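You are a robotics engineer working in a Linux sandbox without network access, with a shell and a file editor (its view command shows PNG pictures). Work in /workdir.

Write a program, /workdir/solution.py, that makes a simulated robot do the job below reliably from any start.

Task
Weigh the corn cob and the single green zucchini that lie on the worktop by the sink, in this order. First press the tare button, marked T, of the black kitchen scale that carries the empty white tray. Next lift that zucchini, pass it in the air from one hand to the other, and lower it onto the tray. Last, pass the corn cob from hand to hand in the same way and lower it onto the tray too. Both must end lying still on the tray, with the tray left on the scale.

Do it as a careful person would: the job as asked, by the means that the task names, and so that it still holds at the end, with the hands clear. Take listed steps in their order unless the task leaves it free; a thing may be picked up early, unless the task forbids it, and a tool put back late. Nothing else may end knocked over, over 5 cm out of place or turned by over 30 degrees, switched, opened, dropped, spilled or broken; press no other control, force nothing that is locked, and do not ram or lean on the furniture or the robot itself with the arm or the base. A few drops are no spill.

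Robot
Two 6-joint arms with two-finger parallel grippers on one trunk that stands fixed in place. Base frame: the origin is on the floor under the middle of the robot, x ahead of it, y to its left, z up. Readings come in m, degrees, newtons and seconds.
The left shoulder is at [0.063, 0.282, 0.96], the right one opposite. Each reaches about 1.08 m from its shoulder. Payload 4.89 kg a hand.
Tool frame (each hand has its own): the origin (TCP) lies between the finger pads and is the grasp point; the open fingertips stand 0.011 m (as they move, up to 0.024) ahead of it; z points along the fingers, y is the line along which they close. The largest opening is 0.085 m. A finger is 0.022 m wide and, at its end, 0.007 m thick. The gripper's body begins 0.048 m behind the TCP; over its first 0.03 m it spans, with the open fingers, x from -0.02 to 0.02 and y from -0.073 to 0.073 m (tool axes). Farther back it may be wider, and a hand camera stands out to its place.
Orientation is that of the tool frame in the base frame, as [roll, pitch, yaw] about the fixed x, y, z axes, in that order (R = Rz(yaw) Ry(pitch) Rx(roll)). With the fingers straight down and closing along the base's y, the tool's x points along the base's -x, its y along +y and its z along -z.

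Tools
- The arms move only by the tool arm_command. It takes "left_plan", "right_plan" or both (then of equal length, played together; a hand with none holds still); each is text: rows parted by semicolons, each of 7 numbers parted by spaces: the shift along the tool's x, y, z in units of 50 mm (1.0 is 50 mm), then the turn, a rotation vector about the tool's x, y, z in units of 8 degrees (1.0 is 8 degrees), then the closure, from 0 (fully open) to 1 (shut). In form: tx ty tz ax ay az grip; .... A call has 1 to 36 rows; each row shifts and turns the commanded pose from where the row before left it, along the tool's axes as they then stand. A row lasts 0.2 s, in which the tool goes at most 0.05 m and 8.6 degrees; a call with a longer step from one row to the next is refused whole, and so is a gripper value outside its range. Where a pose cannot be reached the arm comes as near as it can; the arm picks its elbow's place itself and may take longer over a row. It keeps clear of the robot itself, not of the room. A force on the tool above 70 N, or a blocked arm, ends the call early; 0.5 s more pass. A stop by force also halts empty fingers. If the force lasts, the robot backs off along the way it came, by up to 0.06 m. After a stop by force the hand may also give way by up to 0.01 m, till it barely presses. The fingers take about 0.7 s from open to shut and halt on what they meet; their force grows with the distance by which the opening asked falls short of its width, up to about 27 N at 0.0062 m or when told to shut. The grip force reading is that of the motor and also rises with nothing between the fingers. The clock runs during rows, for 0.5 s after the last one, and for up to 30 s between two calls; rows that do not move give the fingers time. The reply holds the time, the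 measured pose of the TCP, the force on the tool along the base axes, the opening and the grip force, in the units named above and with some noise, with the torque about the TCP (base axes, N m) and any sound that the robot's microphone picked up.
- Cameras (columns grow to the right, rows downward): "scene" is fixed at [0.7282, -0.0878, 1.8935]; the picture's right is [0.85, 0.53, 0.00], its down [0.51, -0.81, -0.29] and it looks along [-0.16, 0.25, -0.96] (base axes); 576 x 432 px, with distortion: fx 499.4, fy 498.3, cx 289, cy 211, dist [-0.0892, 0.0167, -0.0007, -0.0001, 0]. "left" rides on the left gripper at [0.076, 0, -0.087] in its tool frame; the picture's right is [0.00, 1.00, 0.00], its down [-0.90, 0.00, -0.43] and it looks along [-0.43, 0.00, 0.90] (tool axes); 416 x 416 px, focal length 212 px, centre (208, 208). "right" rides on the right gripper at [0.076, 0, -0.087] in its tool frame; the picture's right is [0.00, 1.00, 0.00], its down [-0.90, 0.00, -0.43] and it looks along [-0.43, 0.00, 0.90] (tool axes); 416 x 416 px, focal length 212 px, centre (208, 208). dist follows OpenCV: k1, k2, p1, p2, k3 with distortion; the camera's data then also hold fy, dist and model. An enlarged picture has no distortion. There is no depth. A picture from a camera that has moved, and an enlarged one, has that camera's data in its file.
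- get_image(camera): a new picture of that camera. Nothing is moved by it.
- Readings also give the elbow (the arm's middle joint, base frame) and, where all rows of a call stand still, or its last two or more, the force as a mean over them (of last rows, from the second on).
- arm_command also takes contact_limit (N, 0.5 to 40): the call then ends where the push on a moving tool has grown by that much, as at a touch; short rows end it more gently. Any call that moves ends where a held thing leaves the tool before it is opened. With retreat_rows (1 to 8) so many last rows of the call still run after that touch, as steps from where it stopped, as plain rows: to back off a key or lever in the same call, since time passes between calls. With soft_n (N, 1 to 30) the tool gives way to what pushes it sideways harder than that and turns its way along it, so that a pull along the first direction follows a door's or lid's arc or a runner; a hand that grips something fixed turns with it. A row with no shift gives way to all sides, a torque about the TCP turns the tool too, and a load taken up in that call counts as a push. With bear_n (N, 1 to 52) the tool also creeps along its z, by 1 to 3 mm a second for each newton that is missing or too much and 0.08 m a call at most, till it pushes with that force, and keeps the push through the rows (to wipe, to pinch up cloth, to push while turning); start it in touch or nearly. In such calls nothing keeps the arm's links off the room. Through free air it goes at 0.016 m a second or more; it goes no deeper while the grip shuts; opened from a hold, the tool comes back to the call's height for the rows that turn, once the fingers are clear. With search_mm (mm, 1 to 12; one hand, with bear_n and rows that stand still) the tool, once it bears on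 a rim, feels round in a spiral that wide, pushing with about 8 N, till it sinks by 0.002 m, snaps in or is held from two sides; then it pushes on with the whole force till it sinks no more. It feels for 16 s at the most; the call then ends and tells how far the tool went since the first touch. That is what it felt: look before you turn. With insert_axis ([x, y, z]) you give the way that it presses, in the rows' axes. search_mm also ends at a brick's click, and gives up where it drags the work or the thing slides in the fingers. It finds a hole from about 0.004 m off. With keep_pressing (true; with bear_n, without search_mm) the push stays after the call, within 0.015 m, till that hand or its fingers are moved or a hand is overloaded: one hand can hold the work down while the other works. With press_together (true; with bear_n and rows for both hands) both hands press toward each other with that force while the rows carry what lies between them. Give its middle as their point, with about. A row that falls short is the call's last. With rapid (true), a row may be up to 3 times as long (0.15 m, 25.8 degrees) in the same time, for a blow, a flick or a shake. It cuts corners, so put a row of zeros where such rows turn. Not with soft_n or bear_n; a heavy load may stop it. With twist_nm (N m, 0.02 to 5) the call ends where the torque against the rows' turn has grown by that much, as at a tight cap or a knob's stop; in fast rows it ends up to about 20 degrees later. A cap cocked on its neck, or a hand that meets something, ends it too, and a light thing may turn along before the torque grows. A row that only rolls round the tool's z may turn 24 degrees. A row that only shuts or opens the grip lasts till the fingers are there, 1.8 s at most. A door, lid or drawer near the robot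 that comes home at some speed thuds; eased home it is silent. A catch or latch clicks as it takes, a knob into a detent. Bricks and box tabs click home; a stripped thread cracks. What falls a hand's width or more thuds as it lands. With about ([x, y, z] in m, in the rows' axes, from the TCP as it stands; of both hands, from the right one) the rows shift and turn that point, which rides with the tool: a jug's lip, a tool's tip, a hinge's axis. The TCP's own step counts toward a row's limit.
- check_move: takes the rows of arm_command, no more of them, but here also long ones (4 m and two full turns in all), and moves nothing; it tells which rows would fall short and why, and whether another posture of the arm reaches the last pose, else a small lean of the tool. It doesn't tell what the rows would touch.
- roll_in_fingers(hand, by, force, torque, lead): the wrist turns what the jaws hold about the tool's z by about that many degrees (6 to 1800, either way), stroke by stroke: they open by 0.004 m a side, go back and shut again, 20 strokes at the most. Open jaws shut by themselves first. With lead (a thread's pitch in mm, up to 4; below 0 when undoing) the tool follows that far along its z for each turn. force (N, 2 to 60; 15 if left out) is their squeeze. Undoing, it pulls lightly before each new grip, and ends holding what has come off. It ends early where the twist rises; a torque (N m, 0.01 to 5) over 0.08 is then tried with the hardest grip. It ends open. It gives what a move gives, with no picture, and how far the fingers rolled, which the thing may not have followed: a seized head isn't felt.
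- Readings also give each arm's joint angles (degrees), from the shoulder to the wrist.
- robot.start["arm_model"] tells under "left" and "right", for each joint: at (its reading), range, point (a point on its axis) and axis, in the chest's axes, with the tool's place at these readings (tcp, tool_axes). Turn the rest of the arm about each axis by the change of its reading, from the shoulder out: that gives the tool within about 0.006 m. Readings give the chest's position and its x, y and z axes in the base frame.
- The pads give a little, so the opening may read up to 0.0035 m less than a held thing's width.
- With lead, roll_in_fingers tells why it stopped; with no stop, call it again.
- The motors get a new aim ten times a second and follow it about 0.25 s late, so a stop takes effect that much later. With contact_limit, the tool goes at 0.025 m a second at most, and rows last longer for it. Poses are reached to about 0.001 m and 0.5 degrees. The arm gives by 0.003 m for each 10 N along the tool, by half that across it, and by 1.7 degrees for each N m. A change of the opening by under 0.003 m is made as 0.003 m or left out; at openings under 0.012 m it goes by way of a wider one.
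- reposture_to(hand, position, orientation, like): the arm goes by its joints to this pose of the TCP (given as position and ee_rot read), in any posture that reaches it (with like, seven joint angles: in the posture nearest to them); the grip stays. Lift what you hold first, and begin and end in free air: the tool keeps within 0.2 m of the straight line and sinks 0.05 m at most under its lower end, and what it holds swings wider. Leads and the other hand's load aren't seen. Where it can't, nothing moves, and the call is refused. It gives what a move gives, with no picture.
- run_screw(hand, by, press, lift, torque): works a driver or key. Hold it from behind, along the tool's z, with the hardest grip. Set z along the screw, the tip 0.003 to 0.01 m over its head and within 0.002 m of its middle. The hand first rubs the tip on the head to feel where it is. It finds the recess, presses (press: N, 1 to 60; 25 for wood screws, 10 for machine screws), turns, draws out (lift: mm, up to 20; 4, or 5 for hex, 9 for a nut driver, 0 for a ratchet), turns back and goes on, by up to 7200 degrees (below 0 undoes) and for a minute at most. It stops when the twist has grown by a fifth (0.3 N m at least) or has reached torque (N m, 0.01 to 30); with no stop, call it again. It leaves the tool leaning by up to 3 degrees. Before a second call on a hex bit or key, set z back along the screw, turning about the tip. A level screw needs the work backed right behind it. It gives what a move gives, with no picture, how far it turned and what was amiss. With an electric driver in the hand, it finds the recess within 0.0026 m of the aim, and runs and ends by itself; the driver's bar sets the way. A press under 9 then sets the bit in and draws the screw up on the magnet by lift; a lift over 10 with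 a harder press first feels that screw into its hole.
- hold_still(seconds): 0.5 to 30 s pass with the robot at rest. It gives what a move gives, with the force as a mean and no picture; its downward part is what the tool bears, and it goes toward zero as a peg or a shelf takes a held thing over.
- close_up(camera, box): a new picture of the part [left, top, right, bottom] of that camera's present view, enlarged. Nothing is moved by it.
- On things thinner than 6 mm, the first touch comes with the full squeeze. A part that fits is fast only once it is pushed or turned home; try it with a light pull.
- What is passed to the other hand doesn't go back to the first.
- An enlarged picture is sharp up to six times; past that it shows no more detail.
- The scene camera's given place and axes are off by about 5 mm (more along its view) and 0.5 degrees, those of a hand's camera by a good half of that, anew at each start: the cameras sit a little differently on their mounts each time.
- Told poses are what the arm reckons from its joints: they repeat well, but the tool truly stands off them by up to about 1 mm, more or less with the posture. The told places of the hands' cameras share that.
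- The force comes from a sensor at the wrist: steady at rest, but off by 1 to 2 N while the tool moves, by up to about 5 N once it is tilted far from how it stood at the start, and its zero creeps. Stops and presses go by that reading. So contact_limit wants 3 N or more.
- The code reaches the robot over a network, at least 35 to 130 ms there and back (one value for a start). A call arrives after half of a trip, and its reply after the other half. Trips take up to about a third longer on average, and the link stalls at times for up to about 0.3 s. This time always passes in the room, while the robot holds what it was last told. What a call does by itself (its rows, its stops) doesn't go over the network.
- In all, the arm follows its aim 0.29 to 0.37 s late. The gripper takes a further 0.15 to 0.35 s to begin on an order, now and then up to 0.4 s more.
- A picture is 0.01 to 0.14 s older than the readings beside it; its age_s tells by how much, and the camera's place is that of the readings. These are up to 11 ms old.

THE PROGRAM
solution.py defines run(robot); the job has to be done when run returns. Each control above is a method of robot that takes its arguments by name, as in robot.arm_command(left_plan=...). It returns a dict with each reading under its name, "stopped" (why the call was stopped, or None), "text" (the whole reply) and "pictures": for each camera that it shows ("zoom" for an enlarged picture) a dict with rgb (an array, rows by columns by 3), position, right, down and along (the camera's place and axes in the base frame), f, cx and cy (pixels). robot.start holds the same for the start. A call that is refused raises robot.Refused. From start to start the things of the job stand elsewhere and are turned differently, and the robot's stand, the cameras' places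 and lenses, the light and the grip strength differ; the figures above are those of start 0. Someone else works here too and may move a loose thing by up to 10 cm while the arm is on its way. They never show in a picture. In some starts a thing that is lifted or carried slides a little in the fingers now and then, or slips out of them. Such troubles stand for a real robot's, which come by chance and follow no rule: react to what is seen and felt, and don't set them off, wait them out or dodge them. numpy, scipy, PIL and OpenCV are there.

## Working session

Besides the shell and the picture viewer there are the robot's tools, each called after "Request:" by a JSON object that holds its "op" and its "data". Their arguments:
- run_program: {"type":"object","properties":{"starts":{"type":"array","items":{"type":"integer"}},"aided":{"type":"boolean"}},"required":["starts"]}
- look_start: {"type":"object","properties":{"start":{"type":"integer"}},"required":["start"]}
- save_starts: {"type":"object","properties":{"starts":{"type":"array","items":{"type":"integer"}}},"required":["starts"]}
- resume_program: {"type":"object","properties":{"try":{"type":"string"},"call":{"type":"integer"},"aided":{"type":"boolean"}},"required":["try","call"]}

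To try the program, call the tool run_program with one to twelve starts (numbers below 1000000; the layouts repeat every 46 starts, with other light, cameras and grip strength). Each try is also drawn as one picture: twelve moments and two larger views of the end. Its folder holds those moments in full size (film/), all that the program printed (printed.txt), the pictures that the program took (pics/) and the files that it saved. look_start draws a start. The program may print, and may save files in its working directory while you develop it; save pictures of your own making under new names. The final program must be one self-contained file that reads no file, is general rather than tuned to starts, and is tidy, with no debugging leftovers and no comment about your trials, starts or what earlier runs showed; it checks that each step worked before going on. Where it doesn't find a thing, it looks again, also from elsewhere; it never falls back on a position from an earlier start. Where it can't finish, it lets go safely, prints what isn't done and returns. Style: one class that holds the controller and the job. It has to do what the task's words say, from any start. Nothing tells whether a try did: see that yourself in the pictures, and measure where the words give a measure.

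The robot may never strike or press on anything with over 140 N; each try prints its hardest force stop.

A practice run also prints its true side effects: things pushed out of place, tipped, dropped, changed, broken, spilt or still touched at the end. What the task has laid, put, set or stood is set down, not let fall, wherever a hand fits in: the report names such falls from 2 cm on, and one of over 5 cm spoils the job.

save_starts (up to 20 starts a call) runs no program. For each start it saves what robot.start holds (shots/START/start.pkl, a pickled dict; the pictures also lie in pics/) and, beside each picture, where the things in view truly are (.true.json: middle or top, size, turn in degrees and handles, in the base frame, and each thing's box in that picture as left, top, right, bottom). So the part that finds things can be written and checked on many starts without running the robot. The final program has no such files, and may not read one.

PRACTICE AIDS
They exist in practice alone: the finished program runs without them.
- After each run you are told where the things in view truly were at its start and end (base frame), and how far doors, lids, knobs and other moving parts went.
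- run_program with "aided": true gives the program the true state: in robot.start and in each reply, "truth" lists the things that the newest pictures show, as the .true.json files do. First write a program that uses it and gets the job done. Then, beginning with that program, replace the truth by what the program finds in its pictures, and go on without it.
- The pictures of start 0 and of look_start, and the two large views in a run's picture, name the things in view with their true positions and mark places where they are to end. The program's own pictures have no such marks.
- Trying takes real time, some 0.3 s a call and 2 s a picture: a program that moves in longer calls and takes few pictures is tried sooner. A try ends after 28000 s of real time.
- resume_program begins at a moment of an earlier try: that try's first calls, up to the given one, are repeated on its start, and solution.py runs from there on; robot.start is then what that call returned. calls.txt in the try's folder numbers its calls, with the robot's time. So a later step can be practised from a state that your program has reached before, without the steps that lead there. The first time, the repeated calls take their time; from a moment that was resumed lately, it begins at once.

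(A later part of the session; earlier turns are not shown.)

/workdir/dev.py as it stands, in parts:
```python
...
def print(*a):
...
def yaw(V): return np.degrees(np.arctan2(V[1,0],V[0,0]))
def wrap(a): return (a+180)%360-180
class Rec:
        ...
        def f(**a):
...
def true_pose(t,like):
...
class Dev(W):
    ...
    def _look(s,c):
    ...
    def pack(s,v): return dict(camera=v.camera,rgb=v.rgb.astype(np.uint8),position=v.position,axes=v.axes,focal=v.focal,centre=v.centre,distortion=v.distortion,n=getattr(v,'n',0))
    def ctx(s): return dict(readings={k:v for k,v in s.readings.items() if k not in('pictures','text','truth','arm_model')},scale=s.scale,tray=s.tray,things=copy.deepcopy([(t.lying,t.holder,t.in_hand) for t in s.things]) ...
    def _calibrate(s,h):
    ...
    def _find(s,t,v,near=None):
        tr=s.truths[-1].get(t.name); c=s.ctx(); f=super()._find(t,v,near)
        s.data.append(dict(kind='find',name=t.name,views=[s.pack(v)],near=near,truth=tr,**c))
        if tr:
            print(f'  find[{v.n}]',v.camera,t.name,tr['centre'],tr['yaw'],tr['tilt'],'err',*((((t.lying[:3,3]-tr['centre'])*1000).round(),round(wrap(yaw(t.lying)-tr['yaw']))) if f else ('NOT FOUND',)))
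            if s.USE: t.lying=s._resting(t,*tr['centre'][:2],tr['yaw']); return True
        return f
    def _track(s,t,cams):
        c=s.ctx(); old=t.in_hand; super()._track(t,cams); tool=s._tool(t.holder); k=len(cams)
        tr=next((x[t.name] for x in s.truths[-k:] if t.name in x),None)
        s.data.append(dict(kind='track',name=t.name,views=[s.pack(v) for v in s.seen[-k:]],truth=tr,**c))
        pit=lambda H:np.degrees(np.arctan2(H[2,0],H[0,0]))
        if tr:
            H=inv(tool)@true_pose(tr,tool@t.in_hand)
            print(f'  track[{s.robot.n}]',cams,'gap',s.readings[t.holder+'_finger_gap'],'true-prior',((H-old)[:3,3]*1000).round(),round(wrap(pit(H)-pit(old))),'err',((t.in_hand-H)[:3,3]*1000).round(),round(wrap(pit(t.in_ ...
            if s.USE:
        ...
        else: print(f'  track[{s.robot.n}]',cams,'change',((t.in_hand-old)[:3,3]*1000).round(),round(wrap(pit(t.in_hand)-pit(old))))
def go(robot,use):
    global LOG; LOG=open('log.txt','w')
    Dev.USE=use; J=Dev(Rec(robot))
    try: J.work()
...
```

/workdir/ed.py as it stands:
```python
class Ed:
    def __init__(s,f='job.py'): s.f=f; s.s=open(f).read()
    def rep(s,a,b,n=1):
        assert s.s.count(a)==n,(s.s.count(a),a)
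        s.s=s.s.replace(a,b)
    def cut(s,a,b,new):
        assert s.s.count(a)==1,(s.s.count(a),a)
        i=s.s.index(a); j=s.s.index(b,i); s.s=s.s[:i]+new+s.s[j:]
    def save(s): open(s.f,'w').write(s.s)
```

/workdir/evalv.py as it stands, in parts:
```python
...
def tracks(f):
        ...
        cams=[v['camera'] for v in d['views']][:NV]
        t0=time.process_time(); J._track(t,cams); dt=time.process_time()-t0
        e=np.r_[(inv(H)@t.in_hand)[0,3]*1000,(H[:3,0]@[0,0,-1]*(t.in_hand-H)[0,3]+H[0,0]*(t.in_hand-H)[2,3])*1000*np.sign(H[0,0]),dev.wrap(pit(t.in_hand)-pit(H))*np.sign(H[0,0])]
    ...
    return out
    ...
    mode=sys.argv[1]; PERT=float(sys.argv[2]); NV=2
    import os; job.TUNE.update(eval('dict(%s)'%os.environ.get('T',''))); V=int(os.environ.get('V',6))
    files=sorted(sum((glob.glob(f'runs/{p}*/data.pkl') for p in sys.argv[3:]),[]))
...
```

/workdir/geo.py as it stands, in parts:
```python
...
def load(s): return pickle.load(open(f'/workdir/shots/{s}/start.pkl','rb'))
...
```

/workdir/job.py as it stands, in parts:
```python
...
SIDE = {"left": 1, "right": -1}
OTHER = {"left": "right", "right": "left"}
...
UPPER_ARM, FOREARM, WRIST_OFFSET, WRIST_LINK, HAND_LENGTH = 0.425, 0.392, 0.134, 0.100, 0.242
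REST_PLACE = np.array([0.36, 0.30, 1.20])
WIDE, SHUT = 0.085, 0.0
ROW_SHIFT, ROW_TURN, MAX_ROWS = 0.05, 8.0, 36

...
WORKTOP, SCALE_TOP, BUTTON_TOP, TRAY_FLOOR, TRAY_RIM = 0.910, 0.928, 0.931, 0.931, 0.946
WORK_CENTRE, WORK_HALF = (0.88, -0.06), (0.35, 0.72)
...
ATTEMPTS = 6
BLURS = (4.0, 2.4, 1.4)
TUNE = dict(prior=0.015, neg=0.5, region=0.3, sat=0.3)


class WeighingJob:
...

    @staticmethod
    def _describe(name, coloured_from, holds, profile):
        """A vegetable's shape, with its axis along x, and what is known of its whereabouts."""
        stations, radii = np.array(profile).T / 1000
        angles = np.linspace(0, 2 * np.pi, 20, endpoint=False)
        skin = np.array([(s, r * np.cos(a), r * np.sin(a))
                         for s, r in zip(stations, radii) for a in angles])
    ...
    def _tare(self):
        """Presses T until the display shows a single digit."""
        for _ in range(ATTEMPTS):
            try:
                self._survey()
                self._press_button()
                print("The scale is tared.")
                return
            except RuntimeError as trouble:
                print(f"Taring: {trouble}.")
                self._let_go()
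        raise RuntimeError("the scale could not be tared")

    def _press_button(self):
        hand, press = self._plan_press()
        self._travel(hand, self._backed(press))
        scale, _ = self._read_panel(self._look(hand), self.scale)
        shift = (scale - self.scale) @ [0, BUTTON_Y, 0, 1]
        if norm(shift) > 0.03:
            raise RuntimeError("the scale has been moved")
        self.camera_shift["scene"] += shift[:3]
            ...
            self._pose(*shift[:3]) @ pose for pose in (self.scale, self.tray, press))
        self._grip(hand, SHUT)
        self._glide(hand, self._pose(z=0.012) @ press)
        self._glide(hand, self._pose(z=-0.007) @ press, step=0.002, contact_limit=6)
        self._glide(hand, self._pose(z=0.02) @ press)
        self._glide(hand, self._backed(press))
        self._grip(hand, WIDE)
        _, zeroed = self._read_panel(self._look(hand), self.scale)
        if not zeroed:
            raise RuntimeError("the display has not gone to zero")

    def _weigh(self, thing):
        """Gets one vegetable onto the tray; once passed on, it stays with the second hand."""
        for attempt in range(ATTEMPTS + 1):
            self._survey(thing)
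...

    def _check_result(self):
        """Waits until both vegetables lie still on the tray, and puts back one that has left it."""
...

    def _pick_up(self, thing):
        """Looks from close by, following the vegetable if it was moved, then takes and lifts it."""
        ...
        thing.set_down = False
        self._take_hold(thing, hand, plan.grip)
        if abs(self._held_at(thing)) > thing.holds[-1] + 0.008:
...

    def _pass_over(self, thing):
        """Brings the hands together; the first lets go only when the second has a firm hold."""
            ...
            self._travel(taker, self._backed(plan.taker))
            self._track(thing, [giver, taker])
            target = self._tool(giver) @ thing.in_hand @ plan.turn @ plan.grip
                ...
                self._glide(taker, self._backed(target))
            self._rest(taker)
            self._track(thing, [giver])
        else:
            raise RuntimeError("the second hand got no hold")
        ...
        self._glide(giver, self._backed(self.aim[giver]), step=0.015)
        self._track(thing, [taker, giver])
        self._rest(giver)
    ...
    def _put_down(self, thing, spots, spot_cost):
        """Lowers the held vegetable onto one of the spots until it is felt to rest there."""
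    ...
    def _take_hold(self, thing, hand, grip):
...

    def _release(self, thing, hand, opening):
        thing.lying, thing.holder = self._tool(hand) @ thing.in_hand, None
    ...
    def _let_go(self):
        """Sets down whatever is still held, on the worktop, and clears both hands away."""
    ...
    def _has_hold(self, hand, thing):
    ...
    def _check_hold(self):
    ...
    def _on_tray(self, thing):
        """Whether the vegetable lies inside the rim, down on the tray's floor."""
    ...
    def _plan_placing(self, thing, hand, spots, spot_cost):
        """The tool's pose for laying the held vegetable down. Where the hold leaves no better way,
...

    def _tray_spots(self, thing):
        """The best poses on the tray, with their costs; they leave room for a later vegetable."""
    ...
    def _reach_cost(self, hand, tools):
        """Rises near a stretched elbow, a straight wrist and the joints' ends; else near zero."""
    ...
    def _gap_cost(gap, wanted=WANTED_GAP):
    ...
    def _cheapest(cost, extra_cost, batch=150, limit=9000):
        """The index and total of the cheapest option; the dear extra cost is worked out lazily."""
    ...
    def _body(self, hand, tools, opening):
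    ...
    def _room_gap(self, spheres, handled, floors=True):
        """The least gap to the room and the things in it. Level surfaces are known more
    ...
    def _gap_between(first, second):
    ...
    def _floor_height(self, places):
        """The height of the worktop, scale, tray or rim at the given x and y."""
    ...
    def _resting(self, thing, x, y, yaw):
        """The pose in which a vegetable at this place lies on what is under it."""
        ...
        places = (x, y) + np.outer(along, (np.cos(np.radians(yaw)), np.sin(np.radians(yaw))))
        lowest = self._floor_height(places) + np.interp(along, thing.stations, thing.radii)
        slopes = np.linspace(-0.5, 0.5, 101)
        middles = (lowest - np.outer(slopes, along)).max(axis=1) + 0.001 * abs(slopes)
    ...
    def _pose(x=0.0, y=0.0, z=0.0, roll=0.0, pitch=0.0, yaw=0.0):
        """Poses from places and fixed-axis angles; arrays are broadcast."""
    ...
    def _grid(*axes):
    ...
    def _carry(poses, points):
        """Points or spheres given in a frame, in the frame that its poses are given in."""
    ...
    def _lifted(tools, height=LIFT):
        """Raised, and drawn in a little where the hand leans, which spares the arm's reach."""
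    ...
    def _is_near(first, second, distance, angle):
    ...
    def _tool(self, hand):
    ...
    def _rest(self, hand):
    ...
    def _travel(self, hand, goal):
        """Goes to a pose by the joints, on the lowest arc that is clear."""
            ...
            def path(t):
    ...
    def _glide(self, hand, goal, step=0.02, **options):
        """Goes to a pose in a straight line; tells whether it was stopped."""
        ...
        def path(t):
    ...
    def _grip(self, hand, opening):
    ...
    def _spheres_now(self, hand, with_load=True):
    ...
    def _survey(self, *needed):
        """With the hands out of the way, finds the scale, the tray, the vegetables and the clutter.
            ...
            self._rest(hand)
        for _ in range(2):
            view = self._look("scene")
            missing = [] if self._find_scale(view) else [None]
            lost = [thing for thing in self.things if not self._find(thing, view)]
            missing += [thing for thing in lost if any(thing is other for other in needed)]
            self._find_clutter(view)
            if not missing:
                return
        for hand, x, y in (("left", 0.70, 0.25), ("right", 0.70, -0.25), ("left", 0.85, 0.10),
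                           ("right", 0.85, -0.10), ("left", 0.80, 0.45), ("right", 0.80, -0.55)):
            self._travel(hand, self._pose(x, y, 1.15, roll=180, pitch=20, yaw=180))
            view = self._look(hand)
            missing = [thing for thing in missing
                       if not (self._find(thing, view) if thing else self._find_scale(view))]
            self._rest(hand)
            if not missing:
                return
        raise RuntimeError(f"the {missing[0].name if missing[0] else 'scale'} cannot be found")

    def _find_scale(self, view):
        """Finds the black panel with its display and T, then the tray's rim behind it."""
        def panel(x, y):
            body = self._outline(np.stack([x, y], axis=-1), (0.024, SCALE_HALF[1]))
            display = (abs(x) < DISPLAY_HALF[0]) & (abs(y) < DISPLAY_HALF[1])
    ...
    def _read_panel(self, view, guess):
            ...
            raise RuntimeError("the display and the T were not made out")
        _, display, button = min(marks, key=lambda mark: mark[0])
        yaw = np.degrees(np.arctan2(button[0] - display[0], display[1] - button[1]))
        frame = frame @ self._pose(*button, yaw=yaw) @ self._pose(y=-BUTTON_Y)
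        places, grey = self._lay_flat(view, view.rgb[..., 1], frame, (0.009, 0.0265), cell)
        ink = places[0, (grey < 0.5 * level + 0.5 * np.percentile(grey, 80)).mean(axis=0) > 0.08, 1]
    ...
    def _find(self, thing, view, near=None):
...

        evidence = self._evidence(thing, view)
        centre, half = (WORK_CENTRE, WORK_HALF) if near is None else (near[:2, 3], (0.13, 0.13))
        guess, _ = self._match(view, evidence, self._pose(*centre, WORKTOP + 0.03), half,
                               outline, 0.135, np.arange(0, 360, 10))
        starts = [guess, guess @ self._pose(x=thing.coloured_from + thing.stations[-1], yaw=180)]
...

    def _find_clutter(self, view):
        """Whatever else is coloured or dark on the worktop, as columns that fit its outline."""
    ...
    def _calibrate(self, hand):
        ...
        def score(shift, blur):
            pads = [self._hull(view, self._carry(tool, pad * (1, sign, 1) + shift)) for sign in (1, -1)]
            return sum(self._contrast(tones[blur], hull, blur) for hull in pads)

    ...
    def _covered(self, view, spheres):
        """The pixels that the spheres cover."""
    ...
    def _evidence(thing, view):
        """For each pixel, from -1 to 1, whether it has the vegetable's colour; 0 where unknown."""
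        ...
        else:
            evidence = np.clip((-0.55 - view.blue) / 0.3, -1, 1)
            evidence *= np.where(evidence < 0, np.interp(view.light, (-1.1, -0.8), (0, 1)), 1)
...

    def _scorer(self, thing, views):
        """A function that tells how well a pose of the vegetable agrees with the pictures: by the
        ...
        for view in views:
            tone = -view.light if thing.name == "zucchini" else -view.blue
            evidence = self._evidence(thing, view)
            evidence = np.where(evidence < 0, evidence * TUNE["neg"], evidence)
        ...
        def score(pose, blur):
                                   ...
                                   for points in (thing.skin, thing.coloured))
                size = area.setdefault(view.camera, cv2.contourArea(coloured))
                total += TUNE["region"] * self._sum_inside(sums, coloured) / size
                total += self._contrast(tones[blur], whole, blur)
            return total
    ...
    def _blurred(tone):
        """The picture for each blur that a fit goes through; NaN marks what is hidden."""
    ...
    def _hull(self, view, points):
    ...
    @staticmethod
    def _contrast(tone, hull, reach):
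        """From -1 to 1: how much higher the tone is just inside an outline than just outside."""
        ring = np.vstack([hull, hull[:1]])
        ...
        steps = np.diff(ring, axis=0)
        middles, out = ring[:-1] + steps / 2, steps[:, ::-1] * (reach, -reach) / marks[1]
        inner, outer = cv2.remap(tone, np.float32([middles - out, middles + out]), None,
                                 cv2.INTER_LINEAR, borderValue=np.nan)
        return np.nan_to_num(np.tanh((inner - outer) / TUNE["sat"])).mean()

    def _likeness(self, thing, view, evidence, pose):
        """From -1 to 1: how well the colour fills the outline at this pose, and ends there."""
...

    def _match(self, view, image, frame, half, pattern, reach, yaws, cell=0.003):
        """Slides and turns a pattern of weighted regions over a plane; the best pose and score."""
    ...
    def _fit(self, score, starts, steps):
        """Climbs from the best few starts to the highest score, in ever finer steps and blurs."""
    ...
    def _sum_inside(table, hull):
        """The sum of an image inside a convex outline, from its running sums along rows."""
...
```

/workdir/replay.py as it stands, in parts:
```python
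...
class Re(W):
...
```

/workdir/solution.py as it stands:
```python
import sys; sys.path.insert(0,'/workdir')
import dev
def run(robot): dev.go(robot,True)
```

View /workdir/tmp/m.png

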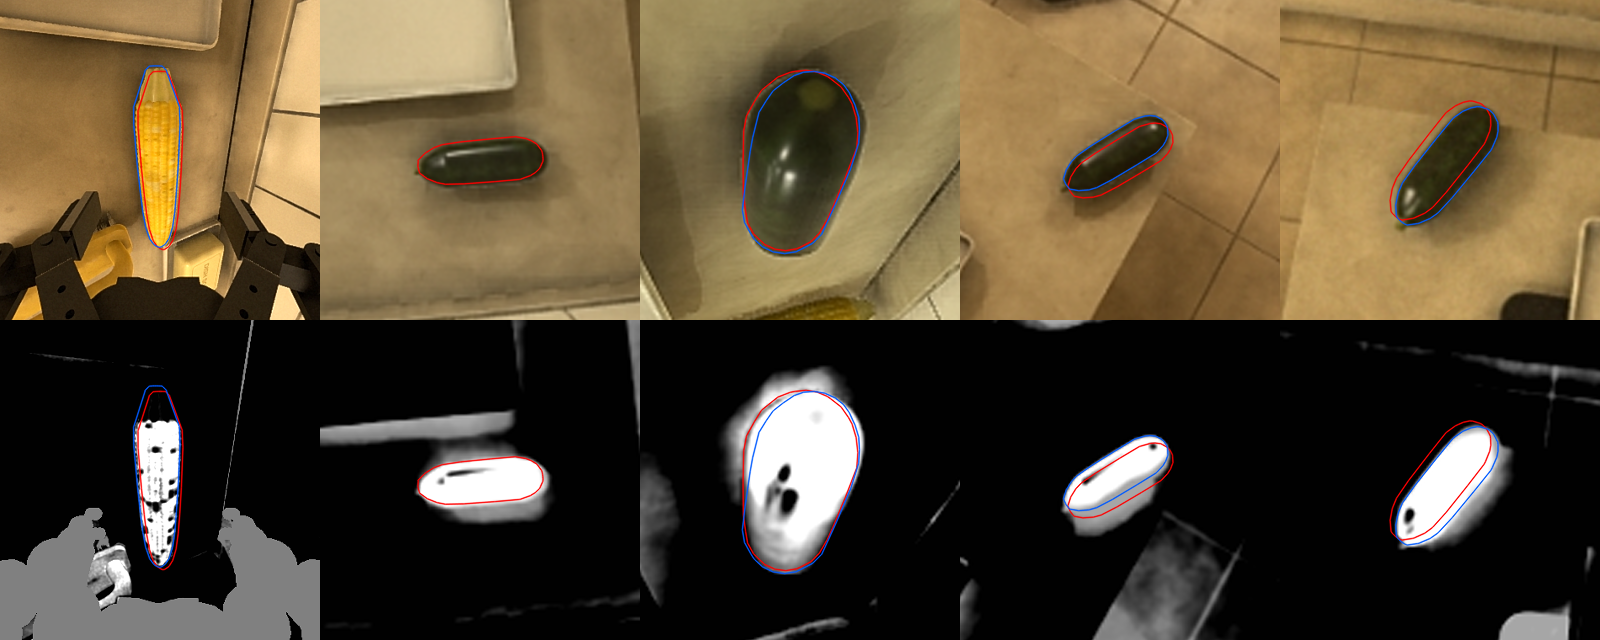

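```bash
cd /workdir && cat > tmp/st.py <<'E'
import sys,glob; sys.path.insert(0,'/workdir')
from replay import *
import dev
from multiprocessing import Pool
cv2.setNumThreads(1)
np.set_printoptions(precision=2,suppress=True,linewidth=160)
def feats(J,t,v,pose):
    ev=J._evidence(t,v); m=[]
    for swell in (0.9,1.15,1.6):
        skin=t.coloured*(1+(swell-1)*0.3,swell,swell)
        m.append(cv2.fillConvexPoly(np.zeros(ev.shape,np.uint8),J._hull(v,J._carry(pose,skin)).astype(np.int32),1)>0)
    ins,ar=m[0]&~v.hidden,m[2]&~m[1]&~v.hidden
    if not ins.any() or not ar.any(): return [np.nan]*6
    tone=np.where(v.hidden,np.nan,-v.light if t.name=='zucchini' else -v.blue)
    return [ev[ins].mean(),ev[ar].mean(),J._contrast(J._blurred(tone)[2.4],J._hull(v,J._carry(pose,t.skin)),2.4),np.median(v.light[ins]),np.median(v.green[ins]),np.median(v.blue[ins])]
def one(f):
    out=[]; seen=set()
    for i,d in enumerate(pickle.load(open(f,'rb'))):
        if d['kind']!='find' or not d['truth']: continue
        tr=d['truth']; cam=d['views'][0]['camera']; key=(cam,d['name'],tuple(tr['centre']))
        if key in seen: continue
        seen.add(key)
        J=Re(d); t=J.thing; v=J._look(cam); J._likeness=lambda *a:1
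        J._find(t,v,d['near']); pos=feats(J,t,v,t.lying)
        mask=J._covered(v,J._carry(t.lying,t.spheres+(0,0,0,0.014)))
        for a in ('light','green','blue'): getattr(v,a)[mask]=0
        J._find(t,v,d['near']); neg=feats(J,t,v,t.lying)
        out.append((cam=='scene',d['name'][0],pos,neg,f.split('/')[1],i))
    return out
with Pool(2) as p: R=sum(p.map(one,sorted(glob.glob('runs/00[789]*/data.pkl'))),[])
pickle.dump(R,open('tmp/st.pkl','wb'))
for k in sorted({r[:2] for r in R}):
    A=np.array([r[2] for r in R if r[:2]==k]); B=np.array([r[3] for r in R if r[:2]==k])
    print(k,'inside around contrast light green blue'); print(' pos min',A.min(0),'max',A.max(0)); 
    print(B[np.argsort(-np.nan_to_num(B[:,0]+B[:,2],nan=-9))[:5]])
E
OMP_NUM_THREADS=1 python3 tmp/st.py
```

```text
(False, 'c') inside around contrast light green blue
 pos min [ 0.69 -1.    0.71 -0.09 -0.09 -1.35] max [ 0.9  -0.84  0.98  0.34 -0.03 -0.98]
[[ 0.67 -0.11  0.37 -0.2  -0.13 -0.86]
 [ 0.66  0.16  0.37 -0.29 -0.11 -0.76]
 [ 0.52 -0.16  0.38 -0.25 -0.13 -0.72]
 [ 0.57 -0.29  0.25 -0.39 -0.13 -0.83]
 [ 0.46 -0.76  0.24 -0.21 -0.1  -0.76]]
(False, 'z') inside around contrast light green blue
 pos min [ 0.68 -1.    0.77 -1.17  0.1  -0.21] max [ 0.97 -0.69  0.97 -0.8   0.15  0.23]
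[[ 1.   -0.63  0.24 -0.94  0.07  0.36]
 [ 0.4  -0.97  0.39 -0.92  0.03  0.12]
 [ 0.14 -0.65  0.6  -0.99  0.01  0.06]
 [ 0.15 -0.74  0.55 -1.43 -0.02 -0.13]
 [ 0.16 -1.    0.52 -0.91  0.02  0.1 ]]
(True, 'c') inside around contrast light green blue
 pos min [ 0.76 -0.98  0.87 -0.08 -0.09 -1.36] max [ 0.97 -0.51  0.98  0.25 -0.05 -1.02]
[[ 0.58 -0.74  0.58 -0.22 -0.1  -0.76]
 [ 0.54 -0.68  0.57 -0.21 -0.1  -0.74]
 [ 0.41 -0.77  0.59 -0.08 -0.1  -0.76]
 [ 0.42 -0.76  0.58 -0.18 -0.11 -0.75]
 [ 0.41 -0.73  0.59 -0.07 -0.1  -0.76]]
(True, 'z') inside around contrast light green blue
 pos min [ 0.6  -0.99  0.79 -1.29  0.07 -0.28] max [ 0.99 -0.33  1.   -1.02  0.15 -0.07]
[[ 0.43  0.26  0.72 -1.48 -0.02 -0.08]
 [ 0.53  0.09  0.6  -1.08  0.02  0.03]
 [ 0.31 -0.42  0.78 -1.15  0.04  0.07]
 [ 0.36 -0.39  0.72 -1.17  0.07  0.12]
 [ 0.28 -0.5   0.8  -1.16  0.04  0.06]]
```

```bash
cd /workdir && cat > tmp/cal.py <<'E'
import sys,glob,re; sys.path.insert(0,'/workdir')
from replay import *
import dev
from multiprocessing import Pool
cv2.setNumThreads(1)
np.set_printoptions(precision=1,suppress=True,linewidth=160)
def one(f):
    out=[]
    for i,d in enumerate(pickle.load(open(f,'rb'))[:22]):
        if d['kind']!='find' or not d['truth'] or d['views'][0]['camera']=='scene': continue
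        tr=d['truth']; cam=d['views'][0]['camera']; T=P(*tr['centre'],yaw=tr['yaw'])
        J=Re(d); t=J.thing; tool=J._tool(cam); J._likeness=lambda *a:1; es=[]
        old=np.array([float(x) for x in re.search(f'cal {cam} \\[(.*?)\\]',open(f.replace('data.pkl','printed.txt' if '007' in f else 'log.txt')).read())[1].split()])/1000
        J._calibrate(cam); sh=J.camera_shift[cam]
        for s in (-old,0*sh,sh):
            v=J._look(cam); v.position=v.position+tool[:3,:3]@s; J._find(t,v,d['near']); es+=list((inv(T)@t.lying)[:2,3]*1000)
        out.append((f.split('/')[1],cam,d['name'][0],old*1000,sh*1000,np.array(es)))
    return out
with Pool(2) as p: R=sum(p.map(one,sorted(glob.glob('runs/00[789]*/data.pkl'))),[])
for r in R:
    if abs(r[5][2:]).max()>2.5 or abs(r[4]).max()>2.5: print(*r)
print('resid',np.mean([r[4] for r in R],0),np.std([r[4] for r in R],0)); print('rms none/old/new',np.sqrt(np.mean([r[5]**2 for r in R],0)))
E
OMP_NUM_THREADS=1 python3 tmp/cal.py
```

```text
008_start3 right c [ 0.4  1.  -4.8] [-0.6  1.7  0.3] [-3.3 -5.1 -4.1 -4.7 -3.1 -2.9]
008_start4 right c [-2.9  0.9  6.2] [-0.7 -1.   0.7] [ 3.7 -0.8  2.2 -2.6  1.4 -1.6]
008_start5 left z [0.9 2.5 0. ] [ 0.   0.2 -0.2] [ 5.8 -5.7  3.4 -2.5  4.  -2. ]
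008_start6 left z [-1.6  3.7  2.5] [ 0.7 -1.3  0. ] [-7.5 -1.8 -4.5  2.2 -5.9  1.2]
009_start13 left z [-0.4 -0.1  2.6] [ 0.8 -0.5  0.3] [-4.8  0.  -3.7  0.1 -2.8  0.3]
009_start14 left z [ 0.6 -0.4 -1.2] [0.5 0.  0.2] [-2.9 -0.  -2.8  0.4 -1.8  0.3]
009_start19 right c [-3.   2.1 -0.2] [ 1.5 -1.   0.3] [-0.4 -0.7 -3.4 -2.8 -2.2 -2. ]
009_start20 right c [-4.   2.4  1.8] [-0.5 -1.3 -0.2] [-5.2 -0.1 -1.9  3.  -1.8  1.2]
resid [-0.  -0.1 -0.1] [0.4 0.5 0.3]
rms none/old/new [2.9 2.  1.6 1.3 1.6 0.9]
```

```bash
cd /workdir && cat > tmp/sl.py <<'E'
import sys,glob,re; sys.path.insert(0,'/workdir')
from replay import *
import dev
from multiprocessing import Pool
cv2.setNumThreads(1)
np.set_printoptions(precision=2,suppress=True,linewidth=160)
CH=[(0,0,0),(0.008,0,0),(-0.008,0,0),(0.016,0,0),(-0.016,0,0),(0,0.007,0),(0,0,8),(0,0,-8),(0,0,16),(0,0,-16),(0,0,35),(0,0,-35)]
def one(f):
    out=[]
    for i,d in enumerate(pickle.load(open(f,'rb'))):
        if d['kind']!='track' or not d['truth'] or len(d['views'])>1 or i%2: continue
        J=Re(d); t=J.thing; tool=J._tool(t.holder); v=J._look(t.holder); sc=J._scorer(t,[v]); H0=t.in_hand; g=[]
        for c in CH:
            H=P(z=c[1],pitch=c[2])@H0@P(x=c[0])
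            f_=lambda p,b:sc(tool@P(z=p[1],pitch=p[2])@H@P(x=p[0]),b)
            big=J._fit(f_,[(s,0,w) for s in (0,-0.015,0.015) for w in (0,-15,15,-35,35)],(0.005,0.003,5))
            near=max(f_(np.array(p),2.4) for p in zip(*J._grid((-.003,0,.003),(-.002,0,.002),(-3,0,3))))
            g.append(f_(big,2.4)-near)
        out.append((d['name'][0],g))
    return out
with Pool(2) as p: R=sum(p.map(one,sorted(glob.glob('runs/00[789]*/data.pkl'))),[])
for k in 'cz':
    G=np.array([r[1] for r in R if r[0]==k]); print(k,len(G)); print(np.percentile(G,[0,10,25,50,75,90,100],axis=0))
E
OMP_NUM_THREADS=1 python3 tmp/sl.py
```

```text
c 33
[[-0.04  0.02 -0.02  0.01  0.   -0.03 -0.    0.01  0.05  0.15  0.25  0.33]
 [ 0.    0.04  0.01  0.06  0.03 -0.01  0.04  0.04  0.17  0.21  0.37  0.42]
 [ 0.01  0.07  0.03  0.09  0.06  0.03  0.08  0.07  0.22  0.25  0.43  0.46]
 [ 0.04  0.1   0.1   0.19  0.19  0.05  0.14  0.12  0.39  0.3   0.57  0.55]
 [ 0.05  0.16  0.18  0.28  0.26  0.11  0.25  0.15  0.45  0.36  0.63  0.6 ]
 [ 0.09  0.19  0.23  0.46  0.33  0.14  0.31  0.2   0.49  0.42  0.67  0.65]
 [ 0.17  0.31  0.41  0.67  0.39  0.17  0.53  0.27  0.7   0.46  0.83  0.7 ]]
z 24
[[-0.03  0.02  0.    0.15  0.14 -0.02 -0.06 -0.01 -0.01  0.03  0.06  0.22]
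 [-0.02  0.09  0.09  0.2   0.23 -0.   -0.01  0.02  0.01  0.13  0.2   0.23]
 [-0.    0.11  0.14  0.23  0.28  0.   -0.    0.05  0.05  0.15  0.27  0.27]
 [ 0.01  0.17  0.19  0.34  0.3   0.03  0.03  0.09  0.16  0.26  0.34  0.43]
 [ 0.01  0.2   0.24  0.38  0.4   0.09  0.06  0.2   0.18  0.32  0.47  0.63]
 [ 0.05  0.23  0.28  0.41  0.5   0.11  0.1   0.23  0.22  0.35  0.63  0.69]
 [ 0.12  0.23  0.29  0.48  0.66  0.15  0.16  0.37  0.46  0.4   0.67  0.7 ]]
```

```bash
cd /workdir && grep -h "click" runs/00[89]*/log.txt | cut -c1-130 | head -22; grep -h "stopped in" runs/00[89]*/log.txt | cut -c1-90 | head -12
```

```text
  [11 t20.9] left [0.6521, -0.1255, 0.9531] [0.4, 0.1, 2.8] 0.0 heard: click / stopped in row 12 (left hand): the force on the too
  [11 t20.9] right [0.7651, -0.1738, 0.953] [-0.5, -0.7, 3.0] 0.0 heard: click / stopped in row 12 (right hand): the force on the 
  [11 t20.2] left [0.7657, 0.1153, 0.9526] [0.2, -0.2, 2.1] 0.0 heard: click / stopped in row 12 (left hand): the force on the too
  [11 t20.3] right [0.8922, -0.07, 0.9543] [0.3, -0.2, 2.5] 0.0 heard: click / stopped in row 12 (right hand): the force on the to
  [11 t19.0] left [0.6652, -0.0257, 0.9531] [-0.5, 0.2, 2.3] 0.0 heard: click / stopped in row 12 (left hand): the force on the to
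  [11 t20.1] right [0.8788, -0.07, 0.9548] [0.8, -0.8, 2.4] 0.0 heard: click / stopped in row 12 (right hand): the force on the to
  [11 t19.9] left [0.7662, 0.0229, 0.9535] [0.0, -0.5, 2.3] 0.0 heard: click / stopped in row 12 (left hand): the force on the too
  [11 t20.1] left [0.6838, -0.0743, 0.9527] [0.4, -0.2, 2.3] 0.0 heard: click / stopped in row 12 (left hand): the force on the to
  [11 t20.4] left [0.765, 0.0206, 0.9525] [-0.9, -0.6, 2.4] 0.0 heard: click / stopped in row 12 (left hand): the force on the too
  [11 t19.9] left [0.7661, 0.0651, 0.9529] [0.0, 0.4, 3.1] 0.0 heard: click / stopped in row 12 (left hand): the force on the tool
  [11 t19.7] right [0.7652, -0.0992, 0.9523] [0.3, 0.1, 2.2] 0.0 heard: click / stopped in row 12 (right hand): the force on the t
  [11 t19.8] right [0.7797, -0.1251, 0.953] [0.4, -0.3, 2.9] 0.0 heard: click / stopped in row 12 (right hand): the force on the t
  [11 t18.9] right [0.7319, -0.1241, 0.9527] [0.1, 0.4, 2.1] 0.0 heard: click / stopped in row 12 (right hand): the force on the t
  [11 t19.2] left [0.7656, 0.0937, 0.9538] [-0.3, 1.2, 3.8] 0.0 heard: click / stopped in row 12 (left hand): the force on the too
  [11 t19.5] right [0.7655, -0.1123, 0.9527] [0.0, -0.4, 2.7] 0.0 heard: click / stopped in row 12 (right hand): the force on the 
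  [11 t21.2] right [0.814, -0.0239, 0.954] [0.0, 1.1, 2.4] 0.0 heard: click / stopped in row 12 (right hand): the force on the too
  [11 t19.6] left [0.7655, 0.0603, 0.9533] [-0.3, 0.8, 2.4] 0.0 heard: click / stopped in row 12 (left hand): the force on the too
  [11 t20.2] left [0.7668, 0.0973, 0.9528] [0.5, -0.9, 3.2] 0.0 heard: click / stopped in row 12 (left hand): the force on the too
  [11 t20.1] right [0.8487, -0.0698, 0.9535] [0.5, -0.6, 2.1] 0.0 heard: click / stopped in row 12 (right hand): the force on the 
  [11 t18.8] right [0.7346, -0.0734, 0.9529] [0.3, 0.1, 2.5] 0.0 heard: click / stopped in row 12 (right hand): the force on the t
  [11 t19.8] right [0.7653, -0.1166, 0.9525] [0.0, 0.2, 2.9] 0.0 heard: click / stopped in row 12 (right hand): the force on the t
  [11 t20.1] left [0.767, 0.1592, 0.9524] [0.3, -0.4, 2.3] 0.0 heard: click / stopped in row 12 (left hand): the force on the tool
  [11 t20.9] left [0.6521, -0.1255, 0.9531] [0.4, 0.1, 2.8] 0.0 heard: click / stopped in 
  [44 t105.1] right [0.8072, -0.0963, 0.9629] [-0.4, 0.0, 2.0] 0.0421 stopped in row 13 (r
  [76 t177.9] left [0.7402, -0.0557, 0.9585] [-0.3, -0.2, -0.3] 0.0455 stopped in row 12 (
  [11 t20.9] right [0.7651, -0.1738, 0.953] [-0.5, -0.7, 3.0] 0.0 heard: click / stopped i
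  [43 t107.6] right [0.9202, -0.1432, 0.962] [-1.2, -0.9, 1.7] 0.042 stopped in row 12 (ri
  [75 t181.9] left [0.8535, -0.0975, 0.9633] [-0.1, 0.3, 1.6] 0.0473 stopped in row 14 (le
  [11 t20.2] left [0.7657, 0.1153, 0.9526] [0.2, -0.2, 2.1] 0.0 heard: click / stopped in 
  [42 t89.7] right [0.8844, 0.0763, 0.962] [-0.1, 0.3, 0.9] 0.0416 stopped in row 12 (righ
  [74 t159.5] left [0.8697, 0.1779, 0.9583] [0.1, 0.1, -0.9] 0.0454 stopped in row 13 (lef
  [11 t20.3] right [0.8922, -0.07, 0.9543] [0.3, -0.2, 2.5] 0.0 heard: click / stopped in 
  [43 t95.9] right [0.9843, -0.0873, 0.9635] [-0.2, -1.4, 0.5] 0.04 stopped in row 11 (rig
  [74 t177.2] left [0.749, 0.0003, 0.9912] [-1.5, -0.1, -2.9] 0.0456 stopped in row 32 (le
```

```bash
cd /workdir && python3 - <<'E'
from ed import Ed
e=Ed()
e.rep("REST_PLACE = np.array([0.36, 0.30, 1.20])\n","REST_PLACE = np.array([0.36, 0.30, 1.20])\nCAMERA_PLACE, CAMERA_AXIS = np.array([0.076, 0, -0.087]), np.array([-0.43, 0, 0.90])\n")
e.rep("TUNE = dict(prior=0.015, neg=0.5, region=0.3, sat=0.3)\n","")
e.rep('''            evidence = self._evidence(thing, view)
            evidence = np.where(evidence < 0, evidence * TUNE["neg"], evidence)
            cues.append((view, np.cumsum(evidence, axis=1), self._blurred(np.where(view.hidden, np.nan, tone))))
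''','''            evidence = self._evidence(thing, view)
            sums = np.cumsum(np.maximum(evidence, evidence / 2), axis=1)
            cues.append((view, sums, self._blurred(self._tone(thing, view))))
''')
e.rep('''            tone = -view.light if thing.name == "zucchini" else -view.blue
''','')
e.rep('TUNE["region"] * self._sum_inside(sums, coloured) / size','0.3 * self._sum_inside(sums, coloured) / size')
e.rep("size = area.setdefault(view.camera, cv2.contourArea(coloured))","size = area.setdefault(view.camera, max(cv2.contourArea(coloured), 1))")
e.rep("total += self._contrast(tones[blur], whole, blur)","total += np.nan_to_num(self._contrasts(tones[blur], whole, blur)).mean()")
e.rep("return sum(self._contrast(tones[blur], hull, blur) for hull in pads)","return np.nansum([self._contrasts(tones[blur], hull, blur) for hull in pads])")
e.rep('''    def _contrast(tone, hull, reach):
        """From -1 to 1: how much higher the tone is just inside an outline than just outside."""''','''    def _contrasts(tone, hull, reach):
        """All round an outline, from -1 to 1: how much higher the tone is inside than outside."""''')
e.rep('return np.nan_to_num(np.tanh((inner - outer) / TUNE["sat"])).mean()','return np.tanh((inner - outer) / 0.3)')
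e.rep("steps[:, ::-1] * (reach, -reach) / marks[1]","steps[:, ::-1] * (reach, -reach) / max(marks[1], 1e-6)")
e.rep("(-0.55 - view.blue) / 0.3","(-0.6 - view.blue) / 0.3")
e.rep('''    def _scorer(self, thing, views):''','''    @staticmethod
    def _tone(thing, view):
        """The quality in which the vegetable stands out: darkness or yellowness; NaN where hidden."""
        return np.where(view.hidden, np.nan, -view.light if thing.name == "zucchini" else -view.blue)

    def _scorer(self, thing, views):''')
e.cut('''    def _likeness(self''','''    def _match(self''','''    def _likeness(self, thing, view, pose):
        """Up to 1: how well the colour fills the outline at this pose, and how sharply it ends."""
        hull = self._hull(view, self._carry(pose, thing.coloured * 0.9))
        inside = cv2.fillConvexPoly(np.zeros(view.hidden.shape, np.uint8), np.int32(hull), 1) > 0
        inside &= ~view.hidden
        contrasts = self._contrasts(self._blurred(self._tone(thing, view))[BLURS[1]],
                                    self._hull(view, self._carry(pose, thing.skin)), BLURS[1])
        if inside.sum() <= 0.4 * cv2.contourArea(hull) or np.isfinite(contrasts).mean() < 0.3:
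            return 0
        return np.sqrt(max(self._evidence(thing, view)[inside].mean(), 0) * max(np.nanmean(contrasts), 0))

''')
e.cut('''        evidence = self._evidence(thing, view)
        centre, half''','''    def _find_clutter''','''        evidence, scorer = self._evidence(thing, view), self._scorer(thing, [view])
        centre, half = (WORK_CENTRE, WORK_HALF) if near is None else (near[:2, 3], (0.13, 0.13))
        for _ in range(3):
            guess, _ = self._match(view, evidence, self._pose(*centre, WORKTOP + 0.03), half,
                                   outline, 0.135, np.arange(0, 360, 10))
            starts = [guess, guess @ self._pose(x=thing.coloured_from + thing.stations[-1], yaw=180)]
            starts += [] if near is None else [near]
            starts = [(*pose[:2, 3], np.degrees(np.arctan2(pose[1, 0], pose[0, 0]))) for pose in starts]
            lying = self._resting(thing, *self._fit(
                lambda p, blur: scorer(self._resting(thing, *p), blur), starts, (0.008, 0.008, 6)))
            if self._likeness(thing, view, lying) > 0.62:
                thing.lying = lying
                return True
            evidence[self._covered(view, self._carry(guess, thing.spheres))] = -0.5
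        return False

    def _track(self, thing):
        """Measures, with both hands' cameras, how the vegetable sits between the pads."""
        _, _, thing.in_hand = self._fit_seat(thing, SIDE)

    def _check_seat(self, thing):
        """If the hand's own camera shows that the vegetable has slid, has the other hand look."""
        before, after, _ = self._fit_seat(thing, [thing.holder])
        if after - before > 0.1:
            self._watch(thing)

    def _watch(self, thing):
        hand, tool = OTHER[thing.holder], self._tool(thing.holder)
        self._travel(hand, self._plan_look(hand, (tool @ thing.in_hand)[:3, 3], tool[:3, 1]))
        self._track(thing)
        self._rest(hand)

    def _fit_seat(self, thing, cameras):
        """How well the pictures agree with the known seat and with the best one, and that seat.
        Between the pads the vegetable can slide along itself, sink and swivel."""
        self._check_hold()
        tool = self._tool(thing.holder)
        scorer = self._scorer(thing, [self._look(camera) for camera in cameras])

        def seat(change):
            return self._pose(z=change[1], pitch=change[2]) @ thing.in_hand @ self._pose(x=change[0])

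        def score(change, blur):
            surprise = np.log1p(np.square(np.divide(change, (0.006, 0.003, 6))).sum())
            return scorer(tool @ seat(change), blur) - 0.01 * surprise

        starts = np.column_stack(self._grid((0, -0.015, 0.015), (0, 0.008), range(-75, 76, 15)))
        change = self._fit(score, starts, (0.005, 0.003, 5))
        slight = zip(*self._grid((-0.003, 0, 0.003), (-0.002, 0, 0.002), (-3, 0, 3)))
        return max(score(near, BLURS[1]) for near in slight), score(change, BLURS[1]), seat(change)

''')
# survey
e.cut('''        for _ in range(2):
            view = self._look("scene")''','''    def _find_scale''','''        for _ in range(2):
            view = self._look("scene")
            missing = [] if self._find_scale(view) else [None]
            for thing in self.things:
                thing.lying = None
            for thing in self.things:
                if not self._find(thing, view) and any(thing is other for other in needed):
                    missing.append(thing)
            self._find_clutter(view)
            if not missing:
                return
        for x, y in ((0.80, 0.15), (0.80, -0.15), (0.85, 0.42), (0.85, -0.45), (1.0, 0), (0.65, 0)):
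            hand = "left" if y > 0 else "right"
            self._travel(hand, self._plan_look(hand, np.array([x, y, WORKTOP]), (0, 0, 1)))
            view = self._look(hand)
            missing = [thing for thing in missing
                       if not (self._find(thing, view) if thing else self._find_scale(view))]
            self._rest(hand)
            if not missing:
                return
        raise RuntimeError(f"the {missing[0].name if missing[0] else 'scale'} cannot be found")

''')
e.rep('''    def _tray_spots(self, thing):''','''    def _plan_look(self, hand, point, axis):
        """A pose that gives the hand's camera a free view of the point, best along the axis."""
        lean, heading, spin, distance = self._grid(
            range(0, 61, 15), range(-120, 121, 30), range(0, 360, 45), (0.30, 0.38, 0.48))
        turned = self._pose(*point, pitch=-lean, yaw=heading) @ self._pose(roll=180, yaw=spin)
        tools = turned @ self._pose(*-(CAMERA_PLACE + np.outer(distance, CAMERA_AXIS)).T)
        rays = turned[:, :3, :3] @ CAMERA_AXIS
        cost = (self._reach_cost(hand, tools) + 8 * distance + 5 * (1 - abs(rays @ axis))
                + abs(spin - 180) / 180)
        other = self._spheres_now(OTHER[hand])

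        def crowding(i):
            body = self._body(hand, tools[i], WIDE)
            sight = np.insert(point - rays[i, None] * np.linspace(0.07, 0.3, 8)[:, None], 3, 0, axis=-1)
            gap = np.minimum(self._room_gap(body, None), self._gap_between(body, other))
            return (self._gap_cost(gap - 0.03, wanted=0.04)
                    + 100 * np.maximum(0.03 - self._gap_between(sight, other), 0))

        best, total = self._cheapest(cost, crowding)
        if not np.isfinite(total):
            raise RuntimeError("no place to look from can be reached")
        return tools[best]

    def _tray_spots(self, thing):''')
# job flow
e.cut('''        for _ in range(ATTEMPTS):
            try:
                self._survey()''','''    def _press_button''','''        for _ in range(ATTEMPTS):
            try:
                self._let_go()
                self._survey()
                self._press_button()
                print("The scale is tared.")
                return
            except RuntimeError as trouble:
                print(f"Taring: {trouble}.")
        raise RuntimeError("the scale could not be tared")

''')
e.rep("self._pose(z=-0.007) @ press, step=0.002, contact_limit=6","self._pose(z=-0.009) @ press, step=0.002, contact_limit=9")
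e.cut('''        for attempt in range(ATTEMPTS + 1):''','''    def _check_result''','''        for tries_left in range(2 * ATTEMPTS, -1, -1):
            try:
                self._let_go()
                self._survey(thing)
                if thing.set_down and self._on_tray(thing):
                    print(f"The {thing.name} lies on the tray.")
                    return
                if tries_left:
                    self._pick_up(thing)
                    if thing.taker is None:
                        self._pass_over(thing)
                    self._put_down(thing, *self._tray_spots(thing))
                    thing.set_down = True
            except RuntimeError as trouble:
                print(f"Weighing the {thing.name}: {trouble}.")
        raise RuntimeError(f"the {thing.name} could not be put on the tray")

''')
e.cut('''        self._take_hold(thing, hand, plan.grip)''','''    def _pass_over''','''        self._grip(hand, SHUT)
        if not self._has_hold(hand, thing):
            raise RuntimeError("the fingers closed on nothing")
        thing.holder, thing.in_hand, thing.lying = hand, inv(plan.grip), None
        self._glide(hand, self._lifted(self.aim[hand]), step=0.012)
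        self._check_seat(thing)

''')
e.rep("self._track(thing, [giver, taker])","self._track(thing)")
e.rep('''            self._rest(taker)
            self._track(thing, [giver])
''','''            self._rest(taker)
''')
e.rep("self._track(thing, [taker, giver])","self._track(thing)")
e.cut('''        for _ in range(ATTEMPTS):
            planned = self._plan_placing''','''    def _release''','''        for _ in range(ATTEMPTS):
            tool, seat = self._plan_placing(thing, hand, spots, spot_cost), thing.in_hand
            self._travel(hand, self._lifted(tool))
            self._check_seat(thing)
            if not self._is_near(seat, thing.in_hand, 0.004, 4):
                continue
            self._glide(hand, self._lifted(tool, 0.03), step=0.012)
            self._glide(hand, self._lifted(tool, 0.012), step=0.005, contact_limit=3.5)
            felt = (self.readings["stopped"]
                    or self._glide(hand, self._pose(z=-0.02) @ tool, step=0.0015, contact_limit=3.5))
            if felt and self._tool(hand)[2, 3] < tool[2, 3] + 0.011:
                self._release(thing, hand, thing.slack_opening)
                return
            self._glide(hand, self._lifted(tool), step=0.012)
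            self._watch(thing)
        raise RuntimeError("it does not touch down where it should")

''')
e.rep('''        _, display, button = min(marks, key=lambda mark: mark[0])
''','''        _, display, button = min(marks, key=lambda mark: mark[0])
        eye = (inv(frame) @ [*view.position, 1])[:3]
        button = button + (eye[:2] - button) * (BUTTON_TOP - frame[2, 3]) / eye[2]
''')
e.rep('''        lowest = self._floor_height(places) + np.interp(along, thing.stations, thing.radii)
''','''        radii = np.interp(along, thing.stations, thing.radii)
        lowest = self._floor_height(places) + radii
        for other in self.things:
            if other is not thing and other.lying is not None:
                under = self._carry(other.lying, other.spheres)
                overlap = (radii[:, None] + under[:, 3]) ** 2 - np.square(
                    places[:, None] - under[:, :2]).sum(axis=-1)
                tops = np.where(overlap > 0.035 ** 2, under[:, 2] + np.sqrt(abs(overlap)), 0)
                lowest = np.maximum(lowest, tops.max(axis=1))
''')
e.save()

e=Ed('dev.py')
e.cut("    def _track(s,t,cams):","def go(robot,use):",'''    def _fit_seat(s,t,cams):
        c=s.ctx(); old=t.in_hand; a,b,new=super()._fit_seat(t,cams); tool=s._tool(t.holder); k=len(cams)
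        tr=next((x[t.name] for x in s.truths[-k:] if t.name in x),None)
        s.data.append(dict(kind='track',name=t.name,views=[s.pack(v) for v in s.seen[-k:]],truth=tr,**c))
        pit=lambda H:np.degrees(np.arctan2(H[2,0],H[0,0]))
        if tr:
            H=inv(tool)@true_pose(tr,tool@(new if k>1 else old))
            print(f'  track[{s.robot.n}]',k,t.holder,'gain %.2f'%(b-a),'gap',s.readings[t.holder+'_finger_gap'],'true-prior',((H-old)[:3,3]*1000).round(),round(wrap(pit(H)-pit(old))),'err',((new-H)[:3,3]*1000).round(),round(wrap(pit(new)-pit(H))),'skew',round(np.degrees(H[1,0])))
        else: print(f'  track[{s.robot.n}]',k,t.holder,'gain %.2f'%(b-a),'change',((new-old)[:3,3]*1000).round(),round(wrap(pit(new)-pit(old))))
        return a,b,new
''')
e.rep("            if s.USE: t.lying=s._resting(t,*tr['centre'][:2],tr['yaw']); return True\n","        else: print(f'  find[{v.n}]',v.camera,t.name,*((t.lying[:3,3].round(3).tolist(),round(yaw(t.lying))) if f else ('NOT FOUND',)))\n")
e.save()
e=Ed('evalv.py')
e.rep("J._track(t,cams)","t.in_hand=J._fit_seat(t,cams)[2]")
e.rep("job.TUNE.update(eval('dict(%s)'%os.environ.get('T',''))); ","")
e.save()
E
export OMP_NUM_THREADS=1; V=0 python3 evalv.py find 0 007 008 009;  V=0 python3 evalv.py track 2 007 008 009; sed -i 's/dev.go(robot,True)/dev.go(robot,False)/' solution.py
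```

```text
(False, 'c') 29 bad 1 mean [-0.2 -0.1  0.5 -0. ] sd [1.5 1.5 0.  0.4] max [4.1 4.7 0.5 1. ] x [0.74, 0.8, 0.87, 0.9]
   low [('008_start3', 20, 0.74), ('009_start22', 20, 0.78), ('008_start7', 20, 0.78), ('008_start3', 58, 0.8), ('008_start11', 20, 0.81)] flip []
(False, 'z') 24 bad 1 mean [-0.3 -0.2 -1.3  7.5] sd [ 1.8  0.9  0.  35.4] max [  4.5   2.5   1.3 177.4] x [0.72, 0.85, 0.94, 0.96]
   low [('008_start5', 8, 0.72), ('008_start6', 8, 0.81), ('009_start13', 8, 0.84), ('009_start20', 8, 0.88), ('008_start11', 8, 0.89)] flip [('008_start6', 8)]
(True, 'c') 53 bad 17 mean [-0.9 -0.9  0.   3.5] sd [ 2.6  3.1  0.5 24.3] max [  6.5   7.2   0.5 178.9] x [0.84, 0.87, 0.91, 0.95]
   low [('008_start3', 7, 0.84), ('009_start13', 28, 0.84), ('008_start10', 28, 0.84), ('007_start1', 28, 0.86), ('008_start6', 7, 0.87)] flip [('008_start6', 7)]
(True, 'z') 49 bad 4 mean [-0.1  0.7 -1.1 -6.9] sd [ 2.9  3.2  0.7 34.3] max [ 12.   14.7   2.3 174. ] x [0.72, 0.9, 0.97, 1.0]
   low [('009_start13', 15, 0.72), ('008_start6', 6, 0.76), ('009_start22', 6, 0.8), ('009_start15', 6, 0.89), ('009_start18', 6, 0.89)] flip [('008_start6', 6), ('009_start22', 6)]
(1, 'c') 88 bad 35 mean [ 0.6  3.2 -1.1] sd [8.7 6.1 5.5] max [30.9 37.7 22.8] x [0.17, 0.19, 0.22, 0.32]
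(1, 'z') 72 bad 25 mean [-1.2  5.1 -1.5] sd [ 4.3  8.6 15.4] max [14.1 38.  54.9] x [0.15, 0.19, 0.23, 0.29]
(2, 'c') 48 bad 3 mean [-0.3  0.8  0.6] sd [2.4 2.1 2.3] max [14.7  8.6  8.1] x [0.33, 0.37, 0.41, 0.66]
(2, 'z') 48 bad 1 mean [-0.1  0.6 -0.3] sd [2.  2.1 2.5] max [ 6.8 10.8  9.3] x [0.33, 0.39, 0.44, 0.59]
```

```bash
cd /workdir && export OMP_NUM_THREADS=1; V=4 python3 evalv.py find 0 008_start6 009_start13 009_start22 | tail -6; python3 tmp/g3.py "[('008_start6',6),('009_start22',6),('009_start13',15),('008_start6',7),('008_start5',8)]"
```

```text
     008_start6 7 [  0.   -2.9   0.5 178.9] 0.87
     009_start13 7 [-5.  -6.   0.5 -0.5] 0.92
(True, 'z') 6 bad 2 mean [ -4.1   4.1  -1.2 -57.6] sd [ 5.1  7.1  0.9 81.8] max [ 12.   14.7   2.3 174. ] x [0.72, 0.74, 0.88, 0.98]
   low [('009_start13', 15, 0.72), ('008_start6', 6, 0.76), ('009_start22', 6, 0.8), ('008_start6', 15, 0.97), ('009_start22', 15, 0.98)] flip [('008_start6', 6), ('009_start22', 6)]
     008_start6 6 [ -12.    13.2   -1.3 -172.5] 0.76
     009_start22 6 [  -9.7   14.7   -1.3 -174. ] 0.8
```

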